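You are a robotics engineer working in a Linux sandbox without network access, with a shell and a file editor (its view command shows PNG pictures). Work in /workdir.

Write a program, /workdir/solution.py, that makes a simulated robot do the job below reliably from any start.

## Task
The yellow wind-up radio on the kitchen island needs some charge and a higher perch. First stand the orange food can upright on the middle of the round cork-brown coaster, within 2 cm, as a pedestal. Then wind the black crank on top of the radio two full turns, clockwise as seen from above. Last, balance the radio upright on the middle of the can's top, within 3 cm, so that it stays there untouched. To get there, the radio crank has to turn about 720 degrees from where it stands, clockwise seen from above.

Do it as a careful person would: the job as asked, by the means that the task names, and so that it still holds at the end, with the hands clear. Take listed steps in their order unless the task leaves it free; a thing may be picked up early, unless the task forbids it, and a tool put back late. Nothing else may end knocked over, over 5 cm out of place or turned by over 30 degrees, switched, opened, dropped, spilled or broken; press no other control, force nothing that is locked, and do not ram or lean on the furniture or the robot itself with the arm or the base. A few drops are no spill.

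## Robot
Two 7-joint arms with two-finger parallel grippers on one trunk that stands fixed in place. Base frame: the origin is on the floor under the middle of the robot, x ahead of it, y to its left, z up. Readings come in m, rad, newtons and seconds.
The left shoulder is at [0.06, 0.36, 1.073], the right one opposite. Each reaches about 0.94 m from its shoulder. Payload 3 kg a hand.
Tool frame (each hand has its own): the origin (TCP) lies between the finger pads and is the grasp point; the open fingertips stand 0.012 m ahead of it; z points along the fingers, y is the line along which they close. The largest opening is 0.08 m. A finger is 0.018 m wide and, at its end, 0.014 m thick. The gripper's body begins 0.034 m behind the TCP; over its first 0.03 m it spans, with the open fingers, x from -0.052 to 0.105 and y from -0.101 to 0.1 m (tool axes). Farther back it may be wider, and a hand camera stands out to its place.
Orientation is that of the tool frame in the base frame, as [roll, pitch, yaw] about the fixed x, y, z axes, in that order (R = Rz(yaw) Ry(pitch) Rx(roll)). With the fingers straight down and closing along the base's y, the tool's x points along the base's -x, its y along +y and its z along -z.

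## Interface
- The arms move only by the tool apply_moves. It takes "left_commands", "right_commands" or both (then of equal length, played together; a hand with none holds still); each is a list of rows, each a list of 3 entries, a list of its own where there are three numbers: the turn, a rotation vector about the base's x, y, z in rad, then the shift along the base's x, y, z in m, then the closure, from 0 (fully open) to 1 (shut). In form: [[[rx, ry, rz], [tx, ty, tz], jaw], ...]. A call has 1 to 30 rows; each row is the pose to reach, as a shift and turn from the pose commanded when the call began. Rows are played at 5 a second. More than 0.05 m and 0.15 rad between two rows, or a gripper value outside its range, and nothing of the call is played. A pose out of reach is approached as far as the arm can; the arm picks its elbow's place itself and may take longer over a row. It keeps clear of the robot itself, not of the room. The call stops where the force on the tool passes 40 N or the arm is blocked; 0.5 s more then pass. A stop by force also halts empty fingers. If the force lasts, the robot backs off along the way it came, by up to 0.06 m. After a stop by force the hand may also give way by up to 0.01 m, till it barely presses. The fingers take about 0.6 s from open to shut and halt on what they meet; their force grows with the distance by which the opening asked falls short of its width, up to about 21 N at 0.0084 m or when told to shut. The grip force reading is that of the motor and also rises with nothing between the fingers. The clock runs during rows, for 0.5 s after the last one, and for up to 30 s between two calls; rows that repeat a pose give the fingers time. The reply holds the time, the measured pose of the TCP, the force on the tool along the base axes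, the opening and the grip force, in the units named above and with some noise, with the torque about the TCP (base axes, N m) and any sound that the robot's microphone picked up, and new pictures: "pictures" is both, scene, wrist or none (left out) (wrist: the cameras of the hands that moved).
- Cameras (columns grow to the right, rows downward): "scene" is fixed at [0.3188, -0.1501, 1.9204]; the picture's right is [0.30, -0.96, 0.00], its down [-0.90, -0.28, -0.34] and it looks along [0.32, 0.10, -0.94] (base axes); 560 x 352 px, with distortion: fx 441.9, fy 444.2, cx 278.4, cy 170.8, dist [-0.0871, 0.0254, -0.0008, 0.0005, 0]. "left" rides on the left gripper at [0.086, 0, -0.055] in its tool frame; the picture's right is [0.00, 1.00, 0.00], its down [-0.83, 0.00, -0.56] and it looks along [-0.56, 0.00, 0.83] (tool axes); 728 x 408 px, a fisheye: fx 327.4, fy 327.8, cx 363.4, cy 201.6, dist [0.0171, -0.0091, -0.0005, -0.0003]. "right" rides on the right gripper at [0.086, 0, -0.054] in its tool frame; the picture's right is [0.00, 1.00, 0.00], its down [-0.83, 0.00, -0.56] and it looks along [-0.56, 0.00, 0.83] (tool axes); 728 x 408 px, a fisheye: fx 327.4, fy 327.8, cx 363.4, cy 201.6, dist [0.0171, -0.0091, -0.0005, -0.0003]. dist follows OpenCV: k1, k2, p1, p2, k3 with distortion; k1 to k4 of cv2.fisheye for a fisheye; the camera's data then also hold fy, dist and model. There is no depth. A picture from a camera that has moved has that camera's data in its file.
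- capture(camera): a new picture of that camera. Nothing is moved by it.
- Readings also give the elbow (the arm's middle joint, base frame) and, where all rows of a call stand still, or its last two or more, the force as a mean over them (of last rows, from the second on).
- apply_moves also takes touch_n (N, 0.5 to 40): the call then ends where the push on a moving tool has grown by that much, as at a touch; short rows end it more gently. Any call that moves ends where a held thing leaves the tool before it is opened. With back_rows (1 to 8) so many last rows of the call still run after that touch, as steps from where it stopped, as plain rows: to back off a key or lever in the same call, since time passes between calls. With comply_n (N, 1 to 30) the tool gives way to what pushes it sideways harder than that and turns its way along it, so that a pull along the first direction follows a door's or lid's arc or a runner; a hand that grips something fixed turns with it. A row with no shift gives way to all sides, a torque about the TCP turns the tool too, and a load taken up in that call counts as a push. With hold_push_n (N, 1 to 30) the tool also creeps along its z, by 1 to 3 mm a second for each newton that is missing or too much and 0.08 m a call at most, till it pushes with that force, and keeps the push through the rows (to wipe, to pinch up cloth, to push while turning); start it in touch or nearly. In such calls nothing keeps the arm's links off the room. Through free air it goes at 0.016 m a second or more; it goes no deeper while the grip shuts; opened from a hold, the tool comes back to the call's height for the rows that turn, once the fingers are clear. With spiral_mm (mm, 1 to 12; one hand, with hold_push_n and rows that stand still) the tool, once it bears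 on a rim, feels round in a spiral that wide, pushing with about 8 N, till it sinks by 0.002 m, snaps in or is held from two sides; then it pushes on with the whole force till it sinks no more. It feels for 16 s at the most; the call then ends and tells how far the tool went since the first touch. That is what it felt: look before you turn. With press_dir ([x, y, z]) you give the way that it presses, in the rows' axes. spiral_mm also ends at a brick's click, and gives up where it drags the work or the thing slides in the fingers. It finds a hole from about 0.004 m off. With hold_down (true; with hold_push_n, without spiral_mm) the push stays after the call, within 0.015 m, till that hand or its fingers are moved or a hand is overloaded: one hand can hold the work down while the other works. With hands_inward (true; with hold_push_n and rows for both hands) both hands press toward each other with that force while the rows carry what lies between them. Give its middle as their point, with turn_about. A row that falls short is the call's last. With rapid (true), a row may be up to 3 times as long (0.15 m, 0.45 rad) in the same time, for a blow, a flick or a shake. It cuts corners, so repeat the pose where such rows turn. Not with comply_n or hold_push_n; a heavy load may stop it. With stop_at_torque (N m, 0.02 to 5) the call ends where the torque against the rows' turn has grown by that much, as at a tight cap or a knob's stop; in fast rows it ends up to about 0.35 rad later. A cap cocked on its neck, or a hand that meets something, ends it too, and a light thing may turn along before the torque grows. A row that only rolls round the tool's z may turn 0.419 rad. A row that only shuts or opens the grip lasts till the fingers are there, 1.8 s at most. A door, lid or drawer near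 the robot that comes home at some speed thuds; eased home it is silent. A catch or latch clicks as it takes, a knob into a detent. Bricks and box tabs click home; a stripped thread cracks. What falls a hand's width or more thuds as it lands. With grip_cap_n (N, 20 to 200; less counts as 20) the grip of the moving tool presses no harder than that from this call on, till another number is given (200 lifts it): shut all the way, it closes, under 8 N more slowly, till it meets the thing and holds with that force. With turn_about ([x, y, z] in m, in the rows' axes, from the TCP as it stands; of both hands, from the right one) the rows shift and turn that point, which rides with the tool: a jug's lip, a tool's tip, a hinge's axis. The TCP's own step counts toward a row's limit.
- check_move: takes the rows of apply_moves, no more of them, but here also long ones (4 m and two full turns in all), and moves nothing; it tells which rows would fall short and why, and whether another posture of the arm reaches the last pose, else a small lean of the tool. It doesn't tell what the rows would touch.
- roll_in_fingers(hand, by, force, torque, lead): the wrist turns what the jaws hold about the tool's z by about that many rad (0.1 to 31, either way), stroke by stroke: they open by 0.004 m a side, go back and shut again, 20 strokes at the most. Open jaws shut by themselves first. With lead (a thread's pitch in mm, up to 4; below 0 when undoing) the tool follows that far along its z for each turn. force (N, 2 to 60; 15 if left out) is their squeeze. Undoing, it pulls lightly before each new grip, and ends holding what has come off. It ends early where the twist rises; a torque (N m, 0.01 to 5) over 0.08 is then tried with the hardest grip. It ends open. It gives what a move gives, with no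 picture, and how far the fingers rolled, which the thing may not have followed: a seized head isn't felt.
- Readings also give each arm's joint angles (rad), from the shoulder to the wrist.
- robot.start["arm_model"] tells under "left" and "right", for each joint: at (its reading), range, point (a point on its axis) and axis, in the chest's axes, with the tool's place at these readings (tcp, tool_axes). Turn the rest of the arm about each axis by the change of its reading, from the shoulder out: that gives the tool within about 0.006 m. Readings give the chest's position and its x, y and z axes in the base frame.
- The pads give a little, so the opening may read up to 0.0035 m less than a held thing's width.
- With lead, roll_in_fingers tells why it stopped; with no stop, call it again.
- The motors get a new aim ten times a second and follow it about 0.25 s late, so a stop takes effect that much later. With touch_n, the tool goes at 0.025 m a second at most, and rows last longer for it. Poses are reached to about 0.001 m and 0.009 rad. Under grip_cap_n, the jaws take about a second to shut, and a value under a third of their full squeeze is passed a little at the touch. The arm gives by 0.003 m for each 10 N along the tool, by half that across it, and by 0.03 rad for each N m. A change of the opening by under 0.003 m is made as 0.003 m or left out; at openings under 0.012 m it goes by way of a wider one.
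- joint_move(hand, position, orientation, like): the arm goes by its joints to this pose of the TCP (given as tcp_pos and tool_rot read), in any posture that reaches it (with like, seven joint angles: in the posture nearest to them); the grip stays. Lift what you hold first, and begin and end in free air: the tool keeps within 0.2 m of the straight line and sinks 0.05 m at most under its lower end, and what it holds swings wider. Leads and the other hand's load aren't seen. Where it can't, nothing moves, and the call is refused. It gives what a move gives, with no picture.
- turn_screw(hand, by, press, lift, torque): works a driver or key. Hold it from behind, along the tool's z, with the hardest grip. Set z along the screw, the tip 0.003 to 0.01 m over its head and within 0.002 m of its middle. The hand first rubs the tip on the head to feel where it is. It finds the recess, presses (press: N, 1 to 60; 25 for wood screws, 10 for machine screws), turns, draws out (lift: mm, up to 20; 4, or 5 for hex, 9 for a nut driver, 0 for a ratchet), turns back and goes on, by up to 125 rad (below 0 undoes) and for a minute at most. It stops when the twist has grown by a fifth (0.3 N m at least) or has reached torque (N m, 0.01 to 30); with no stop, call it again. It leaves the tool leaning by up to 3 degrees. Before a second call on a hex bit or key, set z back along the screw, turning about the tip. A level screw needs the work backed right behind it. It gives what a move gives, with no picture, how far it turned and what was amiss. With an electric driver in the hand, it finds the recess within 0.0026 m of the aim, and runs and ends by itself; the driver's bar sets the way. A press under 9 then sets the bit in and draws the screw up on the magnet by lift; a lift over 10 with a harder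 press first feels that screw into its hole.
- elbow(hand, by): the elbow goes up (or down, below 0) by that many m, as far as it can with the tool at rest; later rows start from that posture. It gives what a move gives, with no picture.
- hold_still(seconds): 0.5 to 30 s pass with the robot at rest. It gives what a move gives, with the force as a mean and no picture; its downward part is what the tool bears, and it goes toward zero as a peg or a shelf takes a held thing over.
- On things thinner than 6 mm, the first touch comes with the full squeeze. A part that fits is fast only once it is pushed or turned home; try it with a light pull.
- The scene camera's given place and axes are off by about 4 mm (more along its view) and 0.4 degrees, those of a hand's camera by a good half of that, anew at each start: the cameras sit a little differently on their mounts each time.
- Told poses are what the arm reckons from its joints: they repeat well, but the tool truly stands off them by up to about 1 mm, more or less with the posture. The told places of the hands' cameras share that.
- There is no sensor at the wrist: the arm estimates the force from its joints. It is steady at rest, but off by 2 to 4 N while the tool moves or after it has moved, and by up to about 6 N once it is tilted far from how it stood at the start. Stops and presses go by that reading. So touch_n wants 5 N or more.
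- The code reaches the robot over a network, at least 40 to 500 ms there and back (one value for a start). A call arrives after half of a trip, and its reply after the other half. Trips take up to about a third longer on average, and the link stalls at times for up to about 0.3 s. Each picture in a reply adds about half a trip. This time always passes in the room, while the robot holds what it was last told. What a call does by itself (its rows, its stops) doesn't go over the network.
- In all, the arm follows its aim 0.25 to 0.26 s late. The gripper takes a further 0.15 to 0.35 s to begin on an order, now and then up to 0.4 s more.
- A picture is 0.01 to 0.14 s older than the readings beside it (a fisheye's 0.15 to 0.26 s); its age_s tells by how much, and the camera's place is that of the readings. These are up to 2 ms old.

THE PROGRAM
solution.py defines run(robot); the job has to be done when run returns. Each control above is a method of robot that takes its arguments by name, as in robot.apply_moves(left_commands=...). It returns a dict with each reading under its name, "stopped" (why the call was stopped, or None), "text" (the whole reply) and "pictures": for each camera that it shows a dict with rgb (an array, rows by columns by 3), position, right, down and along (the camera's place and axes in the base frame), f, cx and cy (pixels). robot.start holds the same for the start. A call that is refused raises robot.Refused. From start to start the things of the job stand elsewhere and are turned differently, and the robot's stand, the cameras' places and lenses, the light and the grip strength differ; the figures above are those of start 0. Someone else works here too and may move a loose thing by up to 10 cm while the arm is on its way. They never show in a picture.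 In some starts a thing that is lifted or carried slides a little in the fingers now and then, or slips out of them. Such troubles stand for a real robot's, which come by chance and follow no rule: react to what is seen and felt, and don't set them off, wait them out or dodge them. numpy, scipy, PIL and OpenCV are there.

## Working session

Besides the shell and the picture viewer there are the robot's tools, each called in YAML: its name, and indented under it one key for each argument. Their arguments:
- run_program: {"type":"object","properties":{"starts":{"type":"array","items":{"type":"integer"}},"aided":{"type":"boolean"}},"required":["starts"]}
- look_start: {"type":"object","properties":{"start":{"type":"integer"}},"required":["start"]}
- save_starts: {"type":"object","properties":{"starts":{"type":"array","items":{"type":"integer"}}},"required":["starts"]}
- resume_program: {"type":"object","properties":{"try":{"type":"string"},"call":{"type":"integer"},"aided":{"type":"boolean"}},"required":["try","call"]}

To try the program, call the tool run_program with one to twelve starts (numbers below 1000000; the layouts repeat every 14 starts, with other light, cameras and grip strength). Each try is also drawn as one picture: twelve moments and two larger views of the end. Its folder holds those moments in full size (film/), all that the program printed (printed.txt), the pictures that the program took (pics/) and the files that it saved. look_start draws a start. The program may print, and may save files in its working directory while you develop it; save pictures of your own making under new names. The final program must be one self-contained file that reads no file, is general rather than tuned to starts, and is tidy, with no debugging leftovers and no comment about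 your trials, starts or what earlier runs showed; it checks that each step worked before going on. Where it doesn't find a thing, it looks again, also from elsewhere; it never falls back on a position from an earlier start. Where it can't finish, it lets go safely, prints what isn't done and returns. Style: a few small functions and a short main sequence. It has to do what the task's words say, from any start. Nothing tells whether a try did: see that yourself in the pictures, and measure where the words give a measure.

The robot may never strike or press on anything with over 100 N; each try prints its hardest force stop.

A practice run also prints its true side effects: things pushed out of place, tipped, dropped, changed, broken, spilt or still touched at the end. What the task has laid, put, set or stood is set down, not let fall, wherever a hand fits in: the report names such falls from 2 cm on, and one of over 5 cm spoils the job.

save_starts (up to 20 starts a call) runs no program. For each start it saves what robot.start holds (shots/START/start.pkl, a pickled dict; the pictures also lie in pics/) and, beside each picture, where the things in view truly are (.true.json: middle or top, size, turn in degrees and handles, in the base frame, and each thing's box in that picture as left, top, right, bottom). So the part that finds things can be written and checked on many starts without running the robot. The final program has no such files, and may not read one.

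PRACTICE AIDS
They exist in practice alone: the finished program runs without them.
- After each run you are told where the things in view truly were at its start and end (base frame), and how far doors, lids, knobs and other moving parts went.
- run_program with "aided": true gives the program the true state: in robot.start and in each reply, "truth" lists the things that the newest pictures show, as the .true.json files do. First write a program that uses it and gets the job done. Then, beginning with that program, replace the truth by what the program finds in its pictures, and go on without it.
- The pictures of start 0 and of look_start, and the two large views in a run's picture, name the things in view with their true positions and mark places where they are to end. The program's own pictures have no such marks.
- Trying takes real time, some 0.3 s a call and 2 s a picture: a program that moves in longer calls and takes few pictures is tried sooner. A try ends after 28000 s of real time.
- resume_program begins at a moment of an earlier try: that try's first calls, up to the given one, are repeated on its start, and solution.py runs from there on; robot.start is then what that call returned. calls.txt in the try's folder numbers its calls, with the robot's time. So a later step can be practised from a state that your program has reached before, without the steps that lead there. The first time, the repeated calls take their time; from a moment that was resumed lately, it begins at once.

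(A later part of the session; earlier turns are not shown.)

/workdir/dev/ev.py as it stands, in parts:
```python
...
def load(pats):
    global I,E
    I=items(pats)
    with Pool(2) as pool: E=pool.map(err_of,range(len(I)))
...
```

run_program:
  starts: [1400,1401,1402,1403,1404,1405,1406]

```text
start 1400: the program ran to its end; ended at 241 s after 109 calls; force stops 0; side effects: coaster was pushed out of place; picture: runs/020_start1400/film.png
truly, at the start (base frame, m): peaches can middle [0.592, -0.059, 0.965], turned 148.0 degrees; coaster middle [0.726, 0.085, 0.913], turned -170.0 degrees; radio crank middle [0.77, -0.227, 1.021], turned to -0.0 degrees (shut 0.0, open 360.0); crank weather radio middle [0.77, -0.193, 0.958], turned -90.0 degrees
truly, at the end (base frame, m): peaches can middle [0.797, 0.087, 0.971], turned 161.0 degrees; coaster middle [0.796, 0.086, 0.913], turned -171.0 degrees; radio crank middle [0.818, 0.062, 1.136], turned to 724.6 degrees (shut 0.0, open 360.0); crank weather radio middle [0.796, 0.087, 1.074], turned -44.0 degrees
truly, parts that move: radio crank turns from 0 (shut) to 360 (open) degrees: -0 at the start, -0.2 to 724.6 on the way, 724.6 at the end; radio switch turns from 0 (shut) to 30 (open) degrees: -0 at the start, -0 to -0 on the way, -0 at the end; radio band dial turns from 0 (shut) to 120 (open) degrees: 0 at the start, 0 to 0 on the way, 0 at the end; island right drawer slides from 0 (shut) to 390 (open) mm: 0 at the start, 0 to 0 on the way, 0 at the end; island middle top drawer slides from 0 (shut) to 390 (open) mm: 0 at the start, 0 to 0 on the way, 0 at the end
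Trying again: the left hand lost its hold
Done: the wound radio stands on the can on the coaster

start 1401: the program ran to its end; ended at 204 s after 90 calls; force stops 0; side effects: none; picture: runs/020_start1401/film.png
truly, at the start (base frame, m): peaches can middle [0.722, 0.134, 0.965], turned 32.0 degrees; coaster middle [0.567, 0.069, 0.913], turned 54.0 degrees; radio crank middle [0.771, -0.216, 1.021], turned to -0.0 degrees (shut 0.0, open 360.0); crank weather radio middle [0.771, -0.182, 0.958], turned -90.0 degrees; radio band dial middle [0.727, -0.224, 0.94], turned to 0.0 degrees (shut 0.0, open 120.0); radio switch middle [0.727, -0.176, 0.943], turned to -0.0 degrees (shut 0.0, open 30.0); cereal bowl middle [0.88, 0.1, 0.941], turned 180.0 degrees
truly, at the end (base frame, m): peaches can middle [0.568, 0.071, 0.971], turned 22.0 degrees; coaster middle [0.567, 0.069, 0.913], turned 54.0 degrees; radio crank middle [0.567, 0.041, 1.137], turned to 722.7 degrees (shut 0.0, open 360.0); crank weather radio middle [0.569, 0.074, 1.074], turned -90.0 degrees; radio switch middle [0.525, 0.081, 1.058], turned to -0.0 degrees (shut 0.0, open 30.0)
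truly, parts that move: radio crank turns from 0 (shut) to 360 (open) degrees: -0 at the start, -0.1 to 722.8 on the way, 722.7 at the end; radio band dial turns from 0 (shut) to 120 (open) degrees: 0 at the start, 0 to 0 on the way, 0 at the end; radio switch turns from 0 (shut) to 30 (open) degrees: -0 at the start, -0 to -0 on the way, -0 at the end; island right drawer slides from 0 (shut) to 390 (open) mm: 0 at the start, 0 to 0 on the way, 0 at the end; island middle top drawer slides from 0 (shut) to 390 (open) mm: 0 at the start, 0 to 0 on the way, 0 at the end
Done: the wound radio stands on the can on the coaster

start 1402: the program ran to its end; ended at 195 s after 87 calls; force stops 0; side effects: none; picture: runs/020_start1402/film.png
truly, at the start (base frame, m): peaches can middle [0.615, -0.154, 0.965], turned -7.0 degrees; coaster middle [0.608, 0.022, 0.913], turned 152.0 degrees; radio crank middle [0.764, -0.267, 1.021], turned to -0.0 degrees (shut 0.0, open 360.0); crank weather radio middle [0.764, -0.233, 0.958], turned -90.0 degrees
truly, at the end (base frame, m): peaches can middle [0.61, 0.021, 0.971], turned 7.0 degrees; coaster middle [0.608, 0.022, 0.913], turned 152.0 degrees; radio crank middle [0.61, -0.011, 1.137], turned to 720.9 degrees (shut 0.0, open 360.0); crank weather radio middle [0.61, 0.022, 1.074], turned -90.0 degrees
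truly, parts that move: radio crank turns from 0 (shut) to 360 (open) degrees: -0 at the start, -0.3 to 721.3 on the way, 720.9 at the end; radio switch turns from 0 (shut) to 30 (open) degrees: -0 at the start, -0 to -0 on the way, -0 at the end; radio band dial turns from 0 (shut) to 120 (open) degrees: 0 at the start, 0 to 0 on the way, 0 at the end; island right drawer slides from 0 (shut) to 390 (open) mm: 0 at the start, 0 to 0 on the way, 0 at the end; island middle top drawer slides from 0 (shut) to 390 (open) mm: 0 at the start, 0 to 0 on the way, 0 at the end; coin bank lid turns from 0 (shut) to 90 (open) degrees: -0 at the start, -0 to -0 on the way, -0 at the end
Done: the wound radio stands on the can on the coaster

start 1403: the program ran to its end; ended at 238 s after 95 calls; force stops 0; side effects: none; picture: runs/020_start1403/film.png
truly, at the start (base frame, m): peaches can middle [0.655, -0.134, 0.965], turned 54.0 degrees; coaster middle [0.758, 0.254, 0.913], turned 156.0 degrees; radio crank middle [0.767, -0.255, 1.021], turned to -0.0 degrees (shut 0.0, open 360.0); crank weather radio middle [0.767, -0.221, 0.958], turned -90.0 degrees; cereal bowl middle [0.88, 0.05, 0.941], turned 180.0 degrees; white paper bag middle [0.94, 0.24, 0.999]; radio band dial middle [0.723, -0.263, 0.94], turned to 0.0 degrees (shut 0.0, open 120.0); radio switch middle [0.723, -0.215, 0.943], turned to -0.0 degrees (shut 0.0, open 30.0)
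truly, at the end (base frame, m): peaches can middle [0.759, 0.253, 0.971], turned 86.0 degrees; coaster middle [0.758, 0.254, 0.913], turned 156.0 degrees; radio crank middle [0.755, 0.223, 1.137], turned to 726.3 degrees (shut 0.0, open 360.0); crank weather radio middle [0.759, 0.256, 1.074], turned -90.0 degrees; radio switch middle [0.715, 0.262, 1.058], turned to -0.0 degrees (shut 0.0, open 30.0); radio band dial middle [0.715, 0.214, 1.056], turned to 0.0 degrees (shut 0.0, open 120.0)
truly, parts that move: radio crank turns from 0 (shut) to 360 (open) degrees: -0 at the start, -1.6 to 726.3 on the way, 726.3 at the end; radio band dial turns from 0 (shut) to 120 (open) degrees: 0 at the start, 0 to 0 on the way, 0 at the end; radio switch turns from 0 (shut) to 30 (open) degrees: -0 at the start, -0 to -0 on the way, -0 at the end; island right drawer slides from 0 (shut) to 390 (open) mm: 0 at the start, 0 to 0 on the way, 0 at the end; island middle top drawer slides from 0 (shut) to 390 (open) mm: 0 at the start, 0 to 0 on the way, 0 at the end; kitchen scale tare button slides from 0 (shut) to 2 (open) mm: -0 at the start, -0 to -0 on the way, -0 at the end
Done: the wound radio stands on the can on the coaster

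start 1404: the program ran to its end; ended at 494 s after 231 calls; force stops 0; side effects: radio tipped; picture: runs/020_start1404/film.png
truly, at the start (base frame, m): peaches can middle [0.686, 0.024, 0.965], turned 92.0 degrees; coaster middle [0.753, 0.252, 0.913], turned 73.0 degrees; radio crank middle [0.805, -0.158, 1.021], turned to -0.0 degrees (shut 0.0, open 360.0); crank weather radio middle [0.805, -0.124, 0.958], turned -90.0 degrees
truly, at the end (base frame, m): peaches can middle [0.755, 0.25, 0.971], turned 122.0 degrees; coaster middle [0.753, 0.252, 0.913], turned 73.0 degrees; radio crank middle [0.494, 0.047, 0.928], turned to 738.7 degrees (shut 0.0, open 360.0); crank weather radio middle [0.545, 0.087, 0.959], turned -82.0 degrees
truly, parts that move: radio crank turns from 0 (shut) to 360 (open) degrees: -0 at the start, -0.6 to 738.7 on the way, 738.7 at the end; radio switch turns from 0 (shut) to 30 (open) degrees: -0 at the start, -0 to -0 on the way, -0 at the end; radio band dial turns from 0 (shut) to 120 (open) degrees: 0 at the start, 0 to 0 on the way, 0 at the end; island right drawer slides from 0 (shut) to 390 (open) mm: 0 at the start, 0 to 0 on the way, 0 at the end; island middle top drawer slides from 0 (shut) to 390 (open) mm: 0 at the start, 0 to 0 on the way, 0 at the end; kitchen scale tare button slides from 0 (shut) to 2 (open) mm: -0 at the start, -0 to -0 on the way, -0 at the end
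Trying again: the fingers did not get around the can
Trying again: the left hand lost its hold
Trying again: the left hand lost its hold
Trying again: the left hand missed its grip
Trying again: the left hand missed its grip
Trying again: the left hand missed its grip
Trying again: the left hand missed its grip
Trying again: the left hand missed its grip
Trying again: the left hand missed its grip
Trying again: the left hand missed its grip
Trying again: the left hand missed its grip
Trying again: the left hand missed its grip
Trying again: the left hand missed its grip
Trying again: the left hand missed its grip
Trying again: the left hand missed its grip
Trying again: the left hand missed its grip
Not done: winding the crank, balancing the radio on the can

start 1405: the program ran to its end; ended at 254 s after 106 calls; force stops 0; side effects: none; picture: runs/020_start1405/film.png
truly, at the start (base frame, m): peaches can middle [0.697, 0.159, 0.965], turned -89.0 degrees; coaster middle [0.575, 0.196, 0.913], turned 65.0 degrees; radio crank middle [0.887, -0.156, 1.021], turned to -0.0 degrees (shut 0.0, open 360.0); crank weather radio middle [0.887, -0.122, 0.958], turned -90.0 degrees; radio band dial middle [0.843, -0.164, 0.94], turned to 0.0 degrees (shut 0.0, open 120.0); radio switch middle [0.843, -0.116, 0.943], turned to -0.0 degrees (shut 0.0, open 30.0)
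truly, at the end (base frame, m): peaches can middle [0.569, 0.197, 0.971], turned -69.0 degrees; coaster middle [0.574, 0.195, 0.913], turned 66.0 degrees; radio crank middle [0.564, 0.163, 1.137], turned to 727.2 degrees (shut 0.0, open 360.0); crank weather radio middle [0.568, 0.197, 1.074], turned -90.0 degrees; radio switch middle [0.525, 0.203, 1.058], turned to -0.0 degrees (shut 0.0, open 30.0); radio band dial middle [0.524, 0.155, 1.056], turned to 0.0 degrees (shut 0.0, open 120.0)
truly, parts that move: radio crank turns from 0 (shut) to 360 (open) degrees: -0 at the start, -0 to 727.2 on the way, 727.2 at the end; radio band dial turns from 0 (shut) to 120 (open) degrees: 0 at the start, 0 to 0 on the way, 0 at the end; radio switch turns from 0 (shut) to 30 (open) degrees: -0 at the start, -0 to -0 on the way, -0 at the end; island right drawer slides from 0 (shut) to 390 (open) mm: 0 at the start, 0 to 0 on the way, 0 at the end; island middle top drawer slides from 0 (shut) to 390 (open) mm: 0 at the start, 0 to 0 on the way, 0 at the end; coin bank lid turns from 0 (shut) to 90 (open) degrees: -0 at the start, -0 to -0 on the way, -0 at the end
Trying again: the left hand lost its hold
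Done: the wound radio stands on the can on the coaster

start 1406: the program ran to its end; ended at 221 s after 92 calls; force stops 0; side effects: none; picture: runs/020_start1406/film.png
truly, at the start (base frame, m): peaches can middle [0.605, 0.049, 0.965], turned -21.0 degrees; coaster middle [0.579, 0.275, 0.913], turned -1.0 degrees; radio crank middle [0.868, -0.121, 1.021], turned to -0.0 degrees (shut 0.0, open 360.0); crank weather radio middle [0.868, -0.087, 0.958], turned -90.0 degrees
truly, at the end (base frame, m): peaches can middle [0.579, 0.273, 0.971], turned -1.0 degrees; coaster middle [0.579, 0.275, 0.913], turned -1.0 degrees; radio crank middle [0.578, 0.241, 1.137], turned to 724.1 degrees (shut 0.0, open 360.0); crank weather radio middle [0.579, 0.275, 1.074], turned -89.0 degrees; radio switch middle [0.536, 0.28, 1.058], turned to -0.0 degrees (shut 0.0, open 30.0); radio band dial middle [0.536, 0.232, 1.056], turned to 0.0 degrees (shut 0.0, open 120.0)
truly, parts that move: radio crank turns from 0 (shut) to 360 (open) degrees: -0 at the start, -0.2 to 724.2 on the way, 724.1 at the end; radio switch turns from 0 (shut) to 30 (open) degrees: -0 at the start, -0 to -0 on the way, -0 at the end; radio band dial turns from 0 (shut) to 120 (open) degrees: 0 at the start, 0 to 0 on the way, 0 at the end; island right drawer slides from 0 (shut) to 390 (open) mm: 0 at the start, 0 to 0 on the way, 0 at the end; island middle top drawer slides from 0 (shut) to 390 (open) mm: 0 at the start, 0 to 0 on the way, 0 at the end; kitchen scale tare button slides from 0 (shut) to 2 (open) mm: -0 at the start, -0 to -0 on the way, -0 at the end
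Done: the wound radio stands on the can on the coaster
```

View /workdir/runs/020_start1400/film.png

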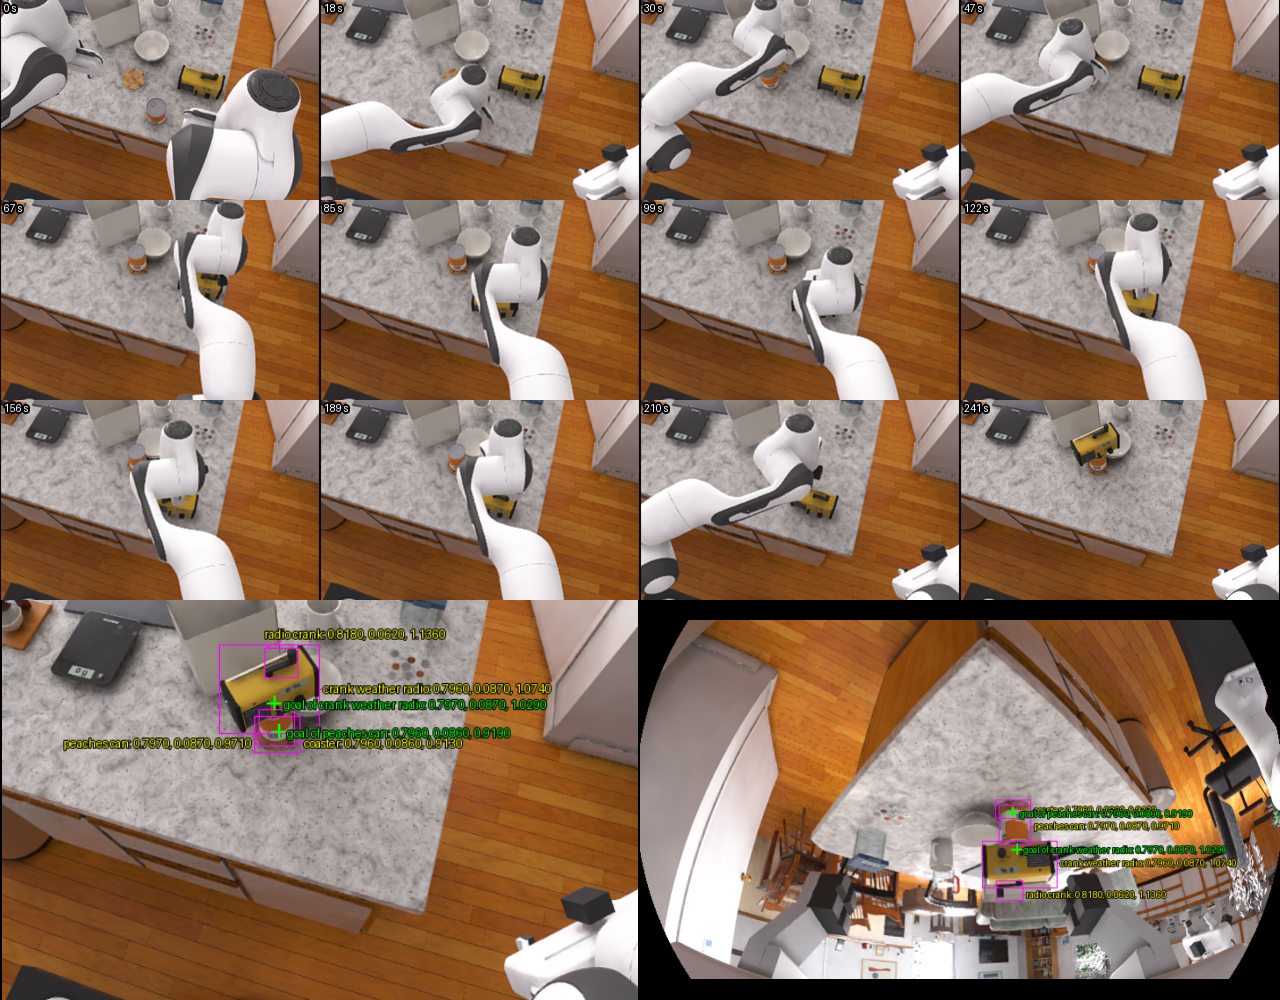

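View /workdir/runs/020_start1404/film.png

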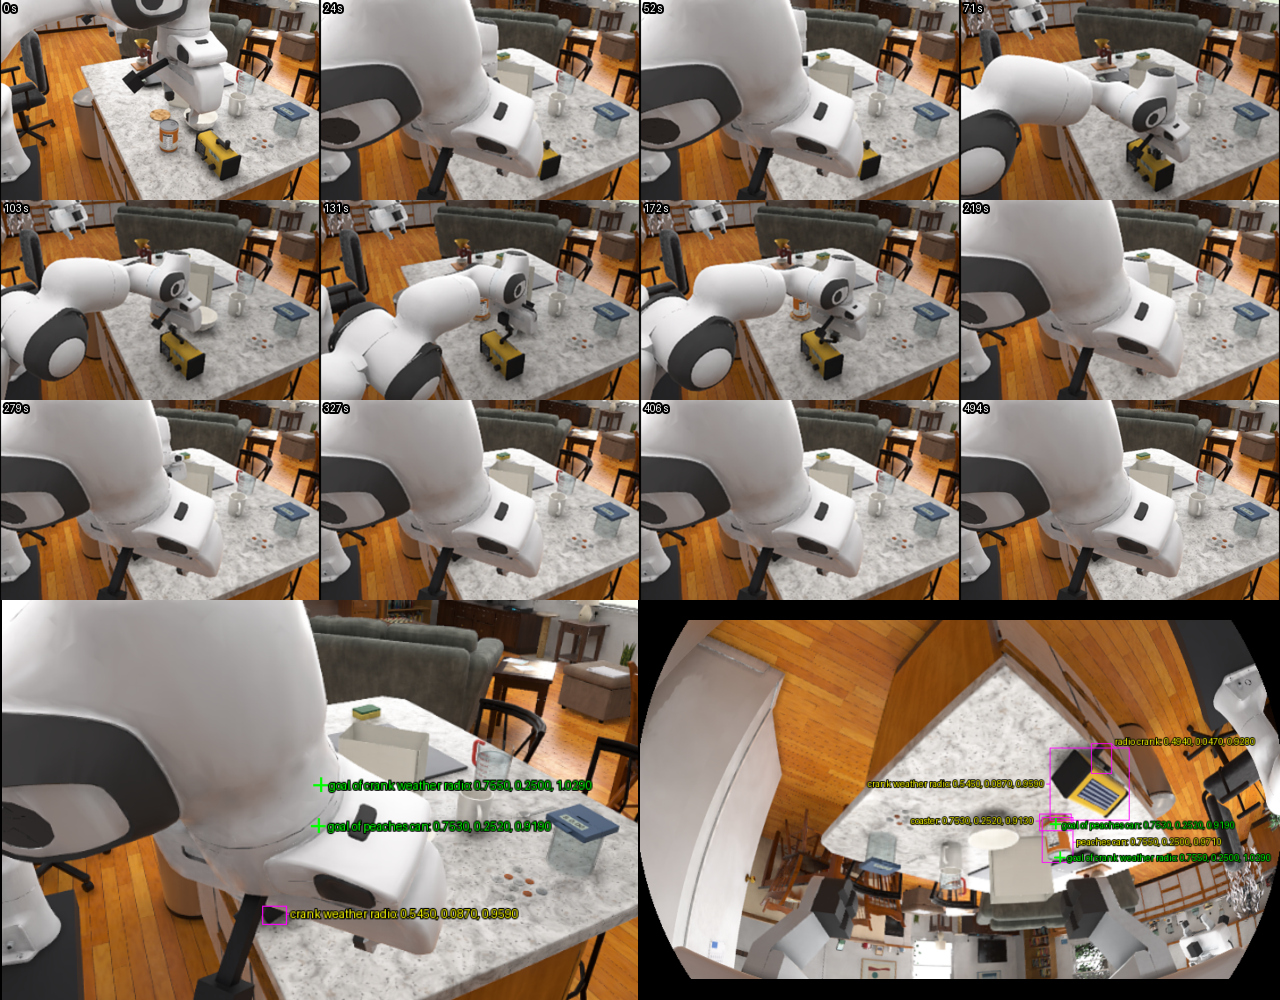

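```bash
cd /workdir; ls runs/020_start1400 runs/020_start1400/pics | head -80; head -45 runs/020_start1400/calls.txt | cut -c1-260
```

```text
runs/020_start1400:
calls.txt
film
film.png
pics
printed.txt
solution.py

runs/020_start1400/pics:
000_left.json
000_left.png
000_right.json
000_right.png
000_scene.json
000_scene.png
004_right.json
004_right.png
008_left.json
008_left.png
012_left.json
012_left.png
015_left.json
015_left.png
019_left.json
019_left.png
020_right.json
020_right.png
026_left.json
026_left.png
031_left.json
031_left.png
034_left.json
034_left.png
038_left.json
038_left.png
040_left.json
040_left.png
048_left.json
048_left.png
052_right.json
052_right.png
056_right.json
056_right.png
067_right.json
067_right.png
071_right.json
071_right.png
082_right.json
082_right.png
086_right.json
086_right.png
096_right.json
096_right.png
100_right.json
100_right.png
110_right.json
110_right.png
115_left.json
115_left.png
117_left.json
117_left.png
121_left.json
121_left.png
124_left.json
124_left.png
128_left.json
128_left.png
130_right.json
130_right.png
137_left.json
137_left.png
1 3.0 s apply_moves
2 6.0 s apply_moves
3 6.8 s apply_moves
4 8.1 s apply_moves
5 12.2 s apply_moves
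6 13.0 s apply_moves
7 14.2 s apply_moves
8 18.2 s apply_moves
9 19.0 s apply_moves
10 20.4 s apply_moves
11 21.6 s apply_moves
12 22.4 s apply_moves
13 24.8 s apply_moves
14 27.0 s apply_moves
15 27.8 s apply_moves
16 28.8 s apply_moves
17 30.2 s apply_moves
18 31.6 s apply_moves
19 33.6 s apply_moves
20 35.0 s apply_moves
21 35.8 s apply_moves
22 37.1 s apply_moves
23 41.1 s apply_moves
24 41.9 s apply_moves
25 43.5 s apply_moves
26 44.7 s apply_moves
27 45.5 s apply_moves
28 46.8 s apply_moves
29 48.5 s apply_moves
30 49.3 s apply_moves
31 50.2 s apply_moves
32 51.1 s apply_moves
33 53.6 s apply_moves
34 54.9 s apply_moves
35 56.3 s apply_moves
36 58.1 s apply_moves
37 59.5 s apply_moves
38 60.3 s apply_moves
39 63.8 s apply_moves
40 67.2 s apply_moves
41 68.0 s apply_moves
42 69.7 s apply_moves
43 73.7 s apply_moves
44 74.5 s apply_moves
45 76.7 s apply_moves
```

```bash
cd /workdir && cat dev/wrapper.py; cat dev/sheet.py; cat runs/020_start1400/pics/015_left.json | head -50; ls runs/020_start1404/pics | grep png | tr '\n' ' '; cat runs/020_start1400/printed.txt
```

```text
# ======== development wrapper ========
import pickle as _pk, sys as _sys, time as _time
np.set_printoptions(precision=3, suppress=True, linewidth=200)
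_run, _LOG, _TR, _T, _EST = run, [], [], {}, []
def _tag():
    f, names = _sys._getframe(2), []
    while f and f.f_code.co_name != 'run':
        if f.f_code.co_name not in ('play', 'move', '<listcomp>', 'confirmed'): names.append(f.f_code.co_name)
        f = f.f_back
    return '/'.join(names[::-1])
def _poses(ts):
    T = {t['name']: t for t in ts}; P = {}
    for n, k in (('peaches can', 'can'), ('coaster', 'coaster')):
        if n in T: P[k] = np.array([*T[n]['centre'][:2], T[n]['foot_top_z'][0], 0, np.radians(T[n].get('tilt', 0)), 0])
    if 'radio crank' in T and 'crank weather radio' in T:
        c, r = T['radio crank'], T['crank weather radio']
        P['radio'] = np.array([*c['pivot'][:2], c['pivot'][2] - 0.1, np.radians(r['yaw']), np.radians(r.get('tilt', 0)), np.radians(c['now'])])
    return P
def _show(p): return '[%.3f %.3f %.3f %.0f %.0f %.0f]' % (*p[:3], *np.degrees(p[3:]))
class _Proxy:
    def __init__(s, robot): s.r, s.start, s.Refused, s.n = robot, robot.start, robot.Refused, 0
    def apply_moves(s, **kw):
        side = 'left' if 'left_commands' in kw else 'right'; tag = _tag()
        r = s.r.apply_moves(**kw); s.n += 1; ex = ''
        if r.get('pictures'):
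            _LOG.append((tag, {k: v for k, v in r.items() if k != 'text'})); _T.clear(); _T.update(_poses(r.get('truth', [])))
            ex = f' pic{len(_LOG)-1} ' + ' '.join(k[:2] + _show(v) for k, v in _T.items())
        for ln in r['text'].split('\n'):
            if 'out of reach' in ln or 'sound' in ln: ex += ' !!' + ln[:120]
        if r['stopped']: ex += ' STOP ' + r['stopped'][:70]
        _TR.append(f"{s.n} {r['time_s']} {side[0]} {tag} {np.array(r[side+'_tcp_pos'])} F{np.array(r[side+'_contact_force'])} w{r[side+'_grip_width']}{ex}")
        return r
def _err(name, pose):
    if name not in _T: return ''
    e = pose - _T[name]; k = np.round(e[3] / np.pi); e[3] -= k * np.pi; e[5] = wrap(e[5] - k * np.pi)
    return ' err[%.1f %.1f %.1f %.1f %.1f %.1f]' % (*e[:3] * 1e3, *np.degrees(e[3:]))
_fit, _print = fit, print
def fit(view, name, pose, free):
    m, p = _fit(view, name, pose, free); _TR.append(f'      fit {name} {m:.2f} {_show(p)}{_err(name, p)}'); return m, p
def print(*a): _print(*a); _TR.append('## ' + ' '.join(map(str, a)))
def run(robot):
    try: _run(_Proxy(robot))
    finally: _pk.dump(_LOG, open('log.pkl', 'wb')); open('trace.txt', 'w').write('\n'.join(_TR) + '\n')
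import sys,pickle,cv2,numpy as np
L=pickle.load(open(sys.argv[1]+'/log.pkl','rb')); tags=sys.argv[2].split(','); sc=float(sys.argv[3]) if len(sys.argv)>3 else 0.7
ims=[]
for i,(tag,r) in enumerate(L):
    if tag in tags or str(i) in tags:
        for c,p in r['pictures'].items():
            if c=='scene': continue
            im=cv2.resize(p['rgb'][:,:,::-1],None,fx=sc,fy=sc,interpolation=cv2.INTER_AREA); cv2.putText(im,f'{i} {tag}',(5,18),0,.6,(0,255,0),2); ims.append(im)
n=3 if sc<=0.75 else 2
while len(ims)%n: ims.append(ims[0]*0)
cv2.imwrite('dev/v.png',np.vstack([np.hstack(ims[j:j+n]) for j in range(0,len(ims),n)]))
{"position": [0.523, -0.0024, 1.0833], "right": [0.6173, 0.7867, -0.0014], "down": [0.6513, -0.5101, 0.5618], "along": [0.4413, -0.3477, -0.8272], "f": 327.4, "cx": 363.4, "cy": 201.6, "fy": 327.8, "dist": [0.0171, -0.0091, -0.0005, -0.0003], "model": "fisheye", "age_s": 0.226}000_left.png 000_right.png 000_scene.png 004_right.png 008_left.png 015_left.png 018_left.png 022_left.png 025_left.png 029_left.png 036_left.png 041_right.png 045_right.png 056_right.png 060_right.png 071_right.png 075_right.png 086_right.png 090_right.png 100_right.png 105_left.png 108_left.png 111_left.png 114_left.png 120_left.png 123_left.png 125_left.png 129_left.png 136_left.png 139_left.png 142_left.png 145_left.png 152_left.png 154_left.png 157_left.png 158_right.png 160_left.png 163_left.png 169_left.png 172_left.png 178_left.png 181_left.png 186_left.png 190_left.png 195_left.png 199_left.png 204_left.png 207_left.png 213_left.png 216_left.png 221_left.png 225_left.png 230_left.png 233_left.png 239_left.png 242_left.png 247_left.png 251_left.png 256_left.png 259_left.png 264_left.png 268_left.png Trying again: the left hand lost its hold
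Done: the wound radio stands on the can on the coaster
```

```bash
cd /workdir && python - <<'E'
import cv2, numpy as np
d='runs/020_start1400/pics/'
names=['008_left','012_left','015_left','019_left','020_right','026_left','031_left','034_left','038_left']
ims=[]
for n in names:
    im=cv2.imread(d+n+'.png'); im=cv2.resize(im,(546,306)); cv2.putText(im,n,(5,20),0,0.7,(0,255,0),2); ims.append(im)
cv2.imwrite('dev/v.png',np.vstack([np.hstack(ims[i:i+3]) for i in range(0,9,3)]))
E
```

```text
(no output)
```

View /workdir/dev/v.png

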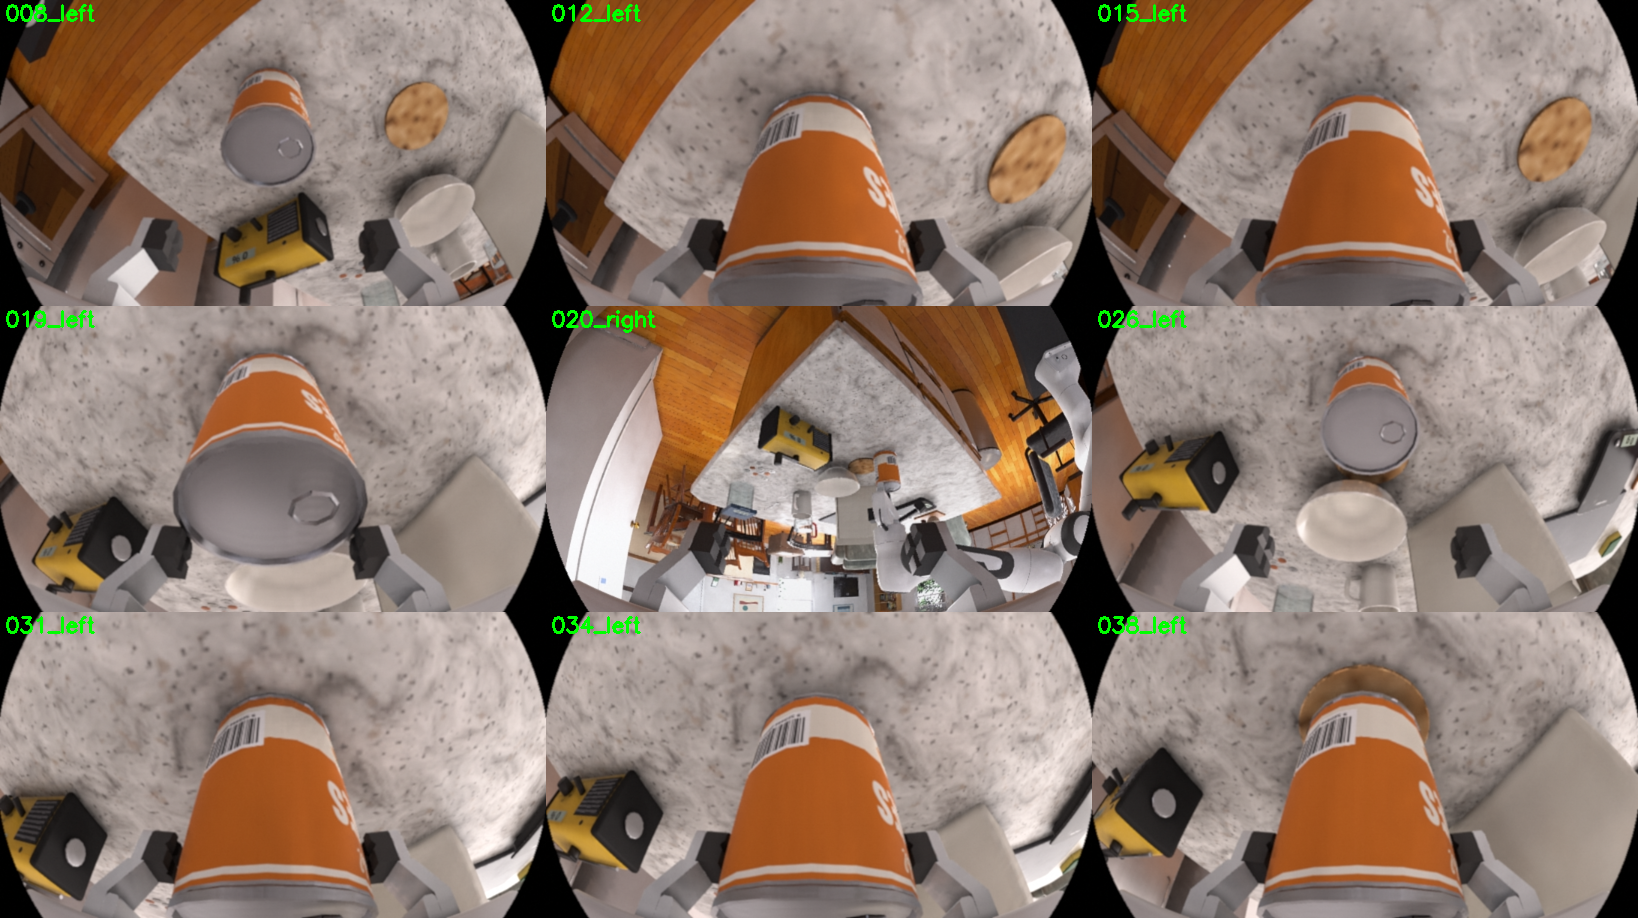

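```bash
cd /workdir && python - <<'E'
import cv2, numpy as np, json
d='runs/020_start1404/pics/'
names=['108_left','111_left','114_left','120_left','123_left','125_left','129_left','136_left','139_left','142_left','145_left','152_left','154_left','157_left','158_right']
ims=[]
for n in names:
    im=cv2.imread(d+n+'.png'); im=cv2.resize(im,(546,306)); j=json.load(open(d+n+'.json')); cv2.putText(im,n+' '+str(np.round(j['position'],3)),(5,20),0,0.6,(0,255,0),2); ims.append(im)
cv2.imwrite('dev/v.png',np.vstack([np.hstack(ims[i:i+3]) for i in range(0,15,3)]))
E
```

```text
(no output)
```

View /workdir/dev/v.png

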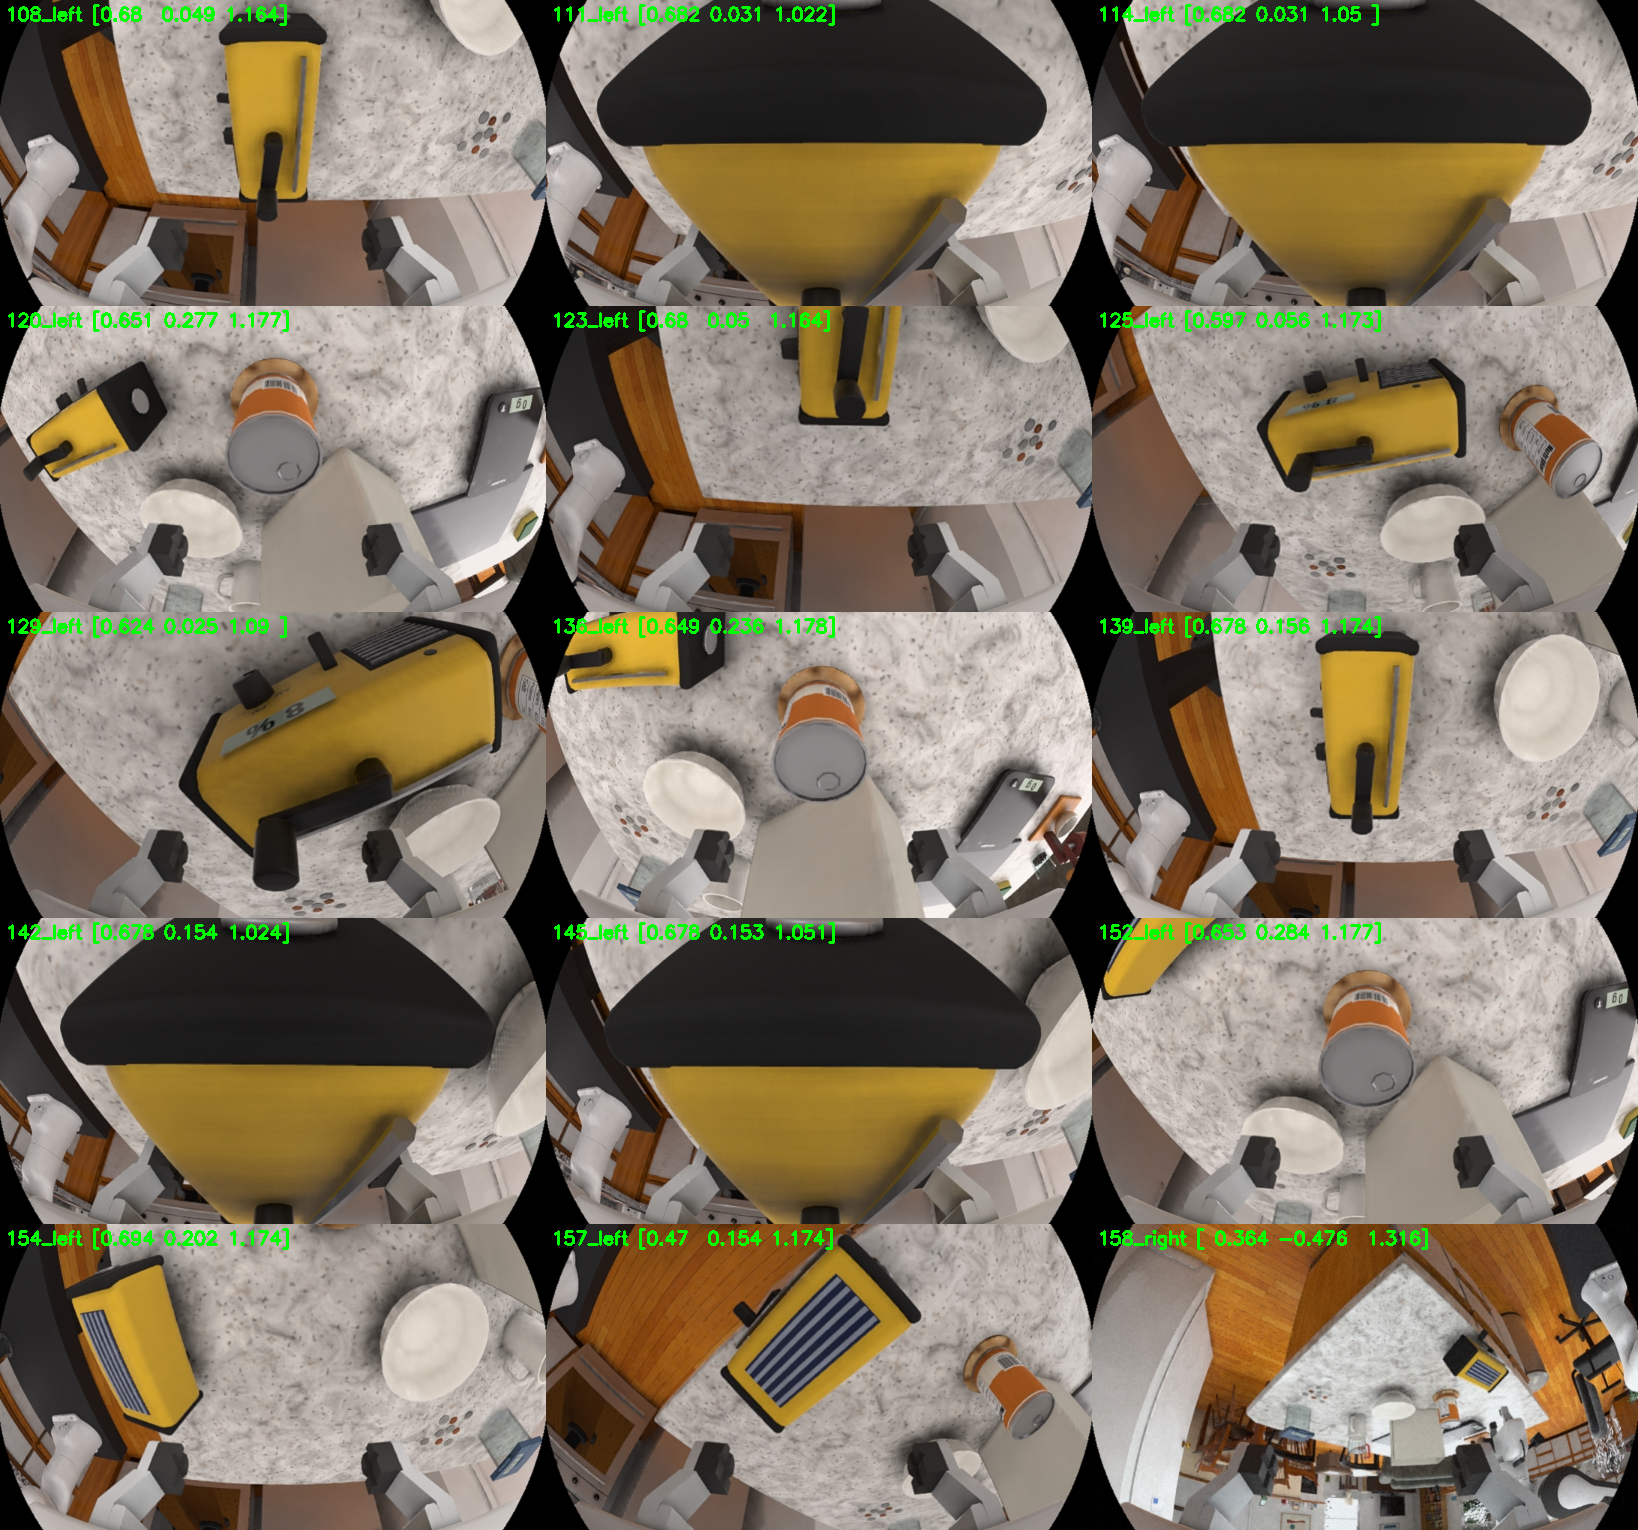

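```bash
cd /workdir && cat dev/main.py dev/wrapper.py > solution.py
```

```text
(no output)
```

run_program:
  starts: [1400,1404]
  aided: true

```text
start 1400: the program ran to its end; ended at 247 s after 111 calls; force stops 0; side effects: none; picture: runs/021_start1400/film.png
truly, at the start (base frame, m): peaches can middle [0.592, -0.059, 0.965], turned 148.0 degrees; coaster middle [0.726, 0.085, 0.913], turned -170.0 degrees; radio crank middle [0.77, -0.227, 1.021], turned to -0.0 degrees (shut 0.0, open 360.0); crank weather radio middle [0.77, -0.193, 0.958], turned -90.0 degrees
truly, at the end (base frame, m): peaches can middle [0.728, 0.084, 0.971], turned 164.0 degrees; coaster middle [0.726, 0.085, 0.913], turned -170.0 degrees; radio crank middle [0.723, 0.052, 1.137], turned to 726.2 degrees (shut 0.0, open 360.0); crank weather radio middle [0.727, 0.086, 1.074], turned -90.0 degrees
truly, parts that move: radio crank turns from 0 (shut) to 360 (open) degrees: -0 at the start, -0.5 to 726.7 on the way, 726.2 at the end; radio switch turns from 0 (shut) to 30 (open) degrees: -0 at the start, -0 to -0 on the way, -0 at the end; radio band dial turns from 0 (shut) to 120 (open) degrees: 0 at the start, 0 to 0 on the way, 0 at the end; island right drawer slides from 0 (shut) to 390 (open) mm: 0 at the start, 0 to 0 on the way, 0 at the end; island middle top drawer slides from 0 (shut) to 390 (open) mm: 0 at the start, 0 to 0 on the way, 0 at the end
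Trying again: the fingers did not get around the can
Trying again: the left hand lost its hold
Done: the wound radio stands on the can on the coaster

start 1404: the program ran to its end; ended at 246 s after 102 calls; force stops 0; side effects: none; picture: runs/021_start1404/film.png
truly, at the start (base frame, m): peaches can middle [0.686, 0.024, 0.965], turned 92.0 degrees; coaster middle [0.753, 0.252, 0.913], turned 73.0 degrees; radio crank middle [0.805, -0.158, 1.021], turned to -0.0 degrees (shut 0.0, open 360.0); crank weather radio middle [0.805, -0.124, 0.958], turned -90.0 degrees
truly, at the end (base frame, m): peaches can middle [0.755, 0.251, 0.971], turned 130.0 degrees; coaster middle [0.753, 0.252, 0.913], turned 73.0 degrees; radio crank middle [0.75, 0.216, 1.137], turned to 726.1 degrees (shut 0.0, open 360.0); crank weather radio middle [0.754, 0.25, 1.074], turned -90.0 degrees; radio switch middle [0.71, 0.256, 1.058], turned to -0.0 degrees (shut 0.0, open 30.0); radio band dial middle [0.709, 0.208, 1.056], turned to 0.0 degrees (shut 0.0, open 120.0)
truly, parts that move: radio crank turns from 0 (shut) to 360 (open) degrees: -0 at the start, -0.4 to 726.1 on the way, 726.1 at the end; radio switch turns from 0 (shut) to 30 (open) degrees: -0 at the start, -0 to -0 on the way, -0 at the end; radio band dial turns from 0 (shut) to 120 (open) degrees: 0 at the start, 0 to 0 on the way, 0 at the end; island right drawer slides from 0 (shut) to 390 (open) mm: 0 at the start, 0 to 0 on the way, 0 at the end; island middle top drawer slides from 0 (shut) to 390 (open) mm: 0 at the start, 0 to 0 on the way, 0 at the end; kitchen scale tare button slides from 0 (shut) to 2 (open) mm: -0 at the start, -0 to -0 on the way, -0 at the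 end
Trying again: the fingers did not get around the can
Done: the wound radio stands on the can on the coaster
```

```bash
cd /workdir && ls -d runs/*/ | wc -l; for f in runs/*/trace.txt; do grep -H -E "left the tool|slid|lost its|not set down" $f | sed 's/STOP stopped in//; s/the held thing.*//' | cut -c6-170; done
```

```text
62
014_start0/trace.txt:98 239.5 l perch_radio/lift/go [ 0.647 -0.103  1.04 ] F[-1.3  1.   0.2] w0.0499  row 5 (left hand): 
014_start0/trace.txt:## Trying again: the left hand lost its hold
014_start3/trace.txt:14 28.8 l stand_can/carry/go [0.654 0.018 1.033] F[-0.9  0.1  0.9] w0.053  row 11 (left hand): 
014_start3/trace.txt:## Trying again: the left hand lost its hold
016_start12/trace.txt:82 203.7 r perch_radio/go [ 0.651 -0.059  1.131] F[-0.8 -0.7 -0.4] w0.0495  row 11 (right hand): 
016_start12/trace.txt:## Trying again: the right hand lost its hold
016_start8/trace.txt:## Trying again: the can slid in the fingers
017_start305/trace.txt:## Trying again: the can slid in the fingers
017_start307/trace.txt:12 25.4 r stand_can/carry/go [ 0.546 -0.066  1.031] F[ 1.2 -0.1  3.4] w0.053  row 4 (right hand): 
017_start307/trace.txt:## Trying again: the right hand lost its hold
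019_start313/trace.txt:81 197.5 l perch_radio/carry/go [0.641 0.033 1.016] F[ 0.4 -0.1  1.3] w0.0501  row 7 (left hand): 
019_start313/trace.txt:## Trying again: the left hand lost its hold
019_start313/trace.txt:96 227.5 l perch_radio/lift/go [ 0.651 -0.003  1.016] F[-0.9  0.4  2.3] w0.0501  row 3 (left hand): 
019_start313/trace.txt:## Trying again: the left hand lost its hold
019_start314/trace.txt:81 193.9 l perch_radio/lift/go [ 0.685 -0.069  1.016] F[ 2.4 -3.3 -2.3] w0.05  row 3 (left hand): 
019_start314/trace.txt:## Trying again: the left hand lost its hold
019_start314/trace.txt:94 219.0 l perch_radio/carry/go [0.655 0.028 1.016] F[ 2.  -2.   0.3] w0.05  row 6 (left hand): 
019_start314/trace.txt:## Trying again: the left hand lost its hold
019_start314/trace.txt:112 252.9 l perch_radio/lift/go [0.625 0.121 1.066] F[ 1.3 -1.6 -2.6] w0.05  row 5 (left hand): 
019_start314/trace.txt:## Trying again: the left hand lost its hold
019_start316/trace.txt:100 236.7 l perch_radio/carry/go [0.688 0.042 1.016] F[-0.8 -0.4  0.5] w0.05  row 6 (left hand): 
019_start316/trace.txt:## Trying again: the left hand lost its hold
021_start1400/trace.txt:87 205.6 l perch_radio/lift/go [ 0.679 -0.1    1.015] F[0.3 0.5 1.3] w0.0499  row 3 (left hand): 
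021_start1400/trace.txt:## Trying again: the left hand lost its hold
```

```bash
cd /workdir && sed -n 112,152p runs/020_start1404/calls.txt | tr '\n' ';'; cat runs/021_start1400/trace.txt | grep -n -B14 -A12 "lost its hold" | cut -c1-250
```

```text
112 270.6 s apply_moves;113 272.4 s apply_moves;114 273.7 s apply_moves;115 274.6 s apply_moves;116 276.2 s apply_moves;117 278.6 s apply_moves;118 280.1 s apply_moves;119 282.0 s apply_moves;120 285.8 s apply_moves;121 286.7 s apply_moves;122 290.3 s apply_moves;123 291.3 s apply_moves;124 294.3 s apply_moves;125 295.2 s apply_moves;126 296.6 s apply_moves;127 298.9 s apply_moves;128 299.8 s apply_moves;129 301.8 s apply_moves;130 305.8 s apply_moves;131 306.7 s apply_moves;132 308.9 s apply_moves;133 310.6 s apply_moves;134 312.5 s apply_moves;135 313.7 s apply_moves;136 314.6 s apply_moves;137 316.2 s apply_moves;138 320.4 s apply_moves;139 321.3 s apply_moves;140 323.5 s apply_moves;141 325.4 s apply_moves;142 327.3 s apply_moves;143 328.7 s apply_moves;144 329.6 s apply_moves;145 331.5 s apply_moves;146 335.6 s apply_moves;147 336.5 s apply_moves;148 338.5 s apply_moves;149 340.4 s apply_moves;150 342.3 s apply_moves;151 343.8 s apply_moves;152 344.7 s apply_moves;119-      fit can 0.83 [0.727 0.085 0.913 0 0 0] err[-1.1 0.9 -3.0 0.0 0.0 0.0]
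120-      fit can 0.83 [0.728 0.084 0.913 23 0 0] err[-0.4 0.5 -3.0 22.9 0.0 0.0]
121-      fit coaster 0.88 [0.725 0.086 0.910 0 0 0] err[-1.4 0.6 0.0 0.0 0.0 0.0]
122-      fit coaster 0.88 [0.725 0.086 0.910 0 0 0] err[-1.4 0.6 0.0 0.0 0.0 0.0]
123-81 195.5 l perch_radio/inspect [ 0.688 -0.062  1.114] F[0.  1.1 0. ] w0.08
124-82 196.3 l perch_radio/inspect/find/look [ 0.687 -0.062  1.115] F[0.2 0.9 0. ] w0.08 pic18 ca[0.728 0.084 0.916 0 0 0] co[0.726 0.085 0.910 0 0 0] ra[0.679 -0.106 0.910 -97 0 727]
125-      fit radio 0.76 [0.679 -0.105 0.910 83 0 -174] err[-0.5 1.5 0.0 -0.2 0.0 -0.3]
126-      fit radio 0.76 [0.679 -0.105 0.910 83 0 907] err[-0.2 1.4 0.0 -0.4 0.0 0.6]
127-83 197.9 l perch_radio/take/go [ 0.681 -0.083  1.067] F[1.8 0.6 0.9] w0.08
128-84 201.9 l perch_radio/take [ 0.679 -0.1    0.987] F[1.4 0.5 0.9] w0.08
129-85 202.8 l perch_radio/take/look [ 0.679 -0.1    0.987] F[1.4 0.4 0.8] w0.08 pic19 ca[0.728 0.084 0.916 0 0 0] co[0.726 0.085 0.910 0 0 0] ra[0.679 -0.106 0.910 -97 0 727]
130-      fit radio 0.85 [0.679 -0.107 0.910 83 0 906] err[-0.3 -1.1 0.0 -0.2 0.0 -0.3]
131-86 204.3 l perch_radio/take/grip [ 0.679 -0.1    0.988] F[0.5 1.1 1.2] w0.0708
132-87 205.6 l perch_radio/lift/go [ 0.679 -0.1    1.015] F[0.3 0.5 1.3] w0.0499 STOP stopped in row 3 (left hand): the held thing left the tool; the comman
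133:## Trying again: the left hand lost its hold
134-88 207.1 l let_go/release [ 0.679 -0.1    1.015] F[0.3 0.5 1.2] w0.08
135-89 208.9 l let_go/release [ 0.681 -0.083  1.094] F[0.1 0.6 0.4] w0.08
136-90 212.5 l perch_radio/inspect [0.709 0.094 1.123] F[0.7 1.1 0.8] w0.08
137-91 213.3 l perch_radio/inspect/find/look [0.708 0.094 1.123] F[0.8 1.3 0.7] w0.08 pic20 ca[0.728 0.084 0.916 0 0 0] co[0.726 0.085 0.910 0 0 0] ra[0.678 -0.106 0.910 -97 0 726]
138-      fit can 0.86 [0.727 0.084 0.913 0 0 0] err[-1.2 0.4 -3.0 0.0 0.0 0.0]
139-      fit can 0.86 [0.727 0.085 0.913 23 0 0] err[-1.1 0.6 -3.0 22.9 0.0 0.0]
140-      fit coaster 0.92 [0.724 0.085 0.910 0 0 0] err[-1.7 0.4 0.0 0.0 0.0 0.0]
141-      fit coaster 0.93 [0.724 0.085 0.910 0 0 0] err[-1.6 0.4 0.0 0.0 0.0 0.0]
142-92 217.0 l perch_radio/inspect [ 0.683 -0.067  1.115] F[0.  0.4 0.8] w0.08
143-93 217.8 l perch_radio/inspect/find/look [ 0.683 -0.067  1.115] F[-0.4  0.3  0.9] w0.08 pic21 ca[0.728 0.084 0.916 0 0 0] co[0.726 0.085 0.910 0 0 0] ra[0.678 -0.106 0.910 -97 0 726]
144-      fit radio 0.77 [0.677 -0.104 0.910 83 0 -173] err[-0.6 2.2 0.0 0.0 0.0 0.8]
145-      fit radio 0.77 [0.677 -0.104 0.910 83 0 906] err[-0.6 1.8 0.0 -0.3 0.0 -0.1]
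```

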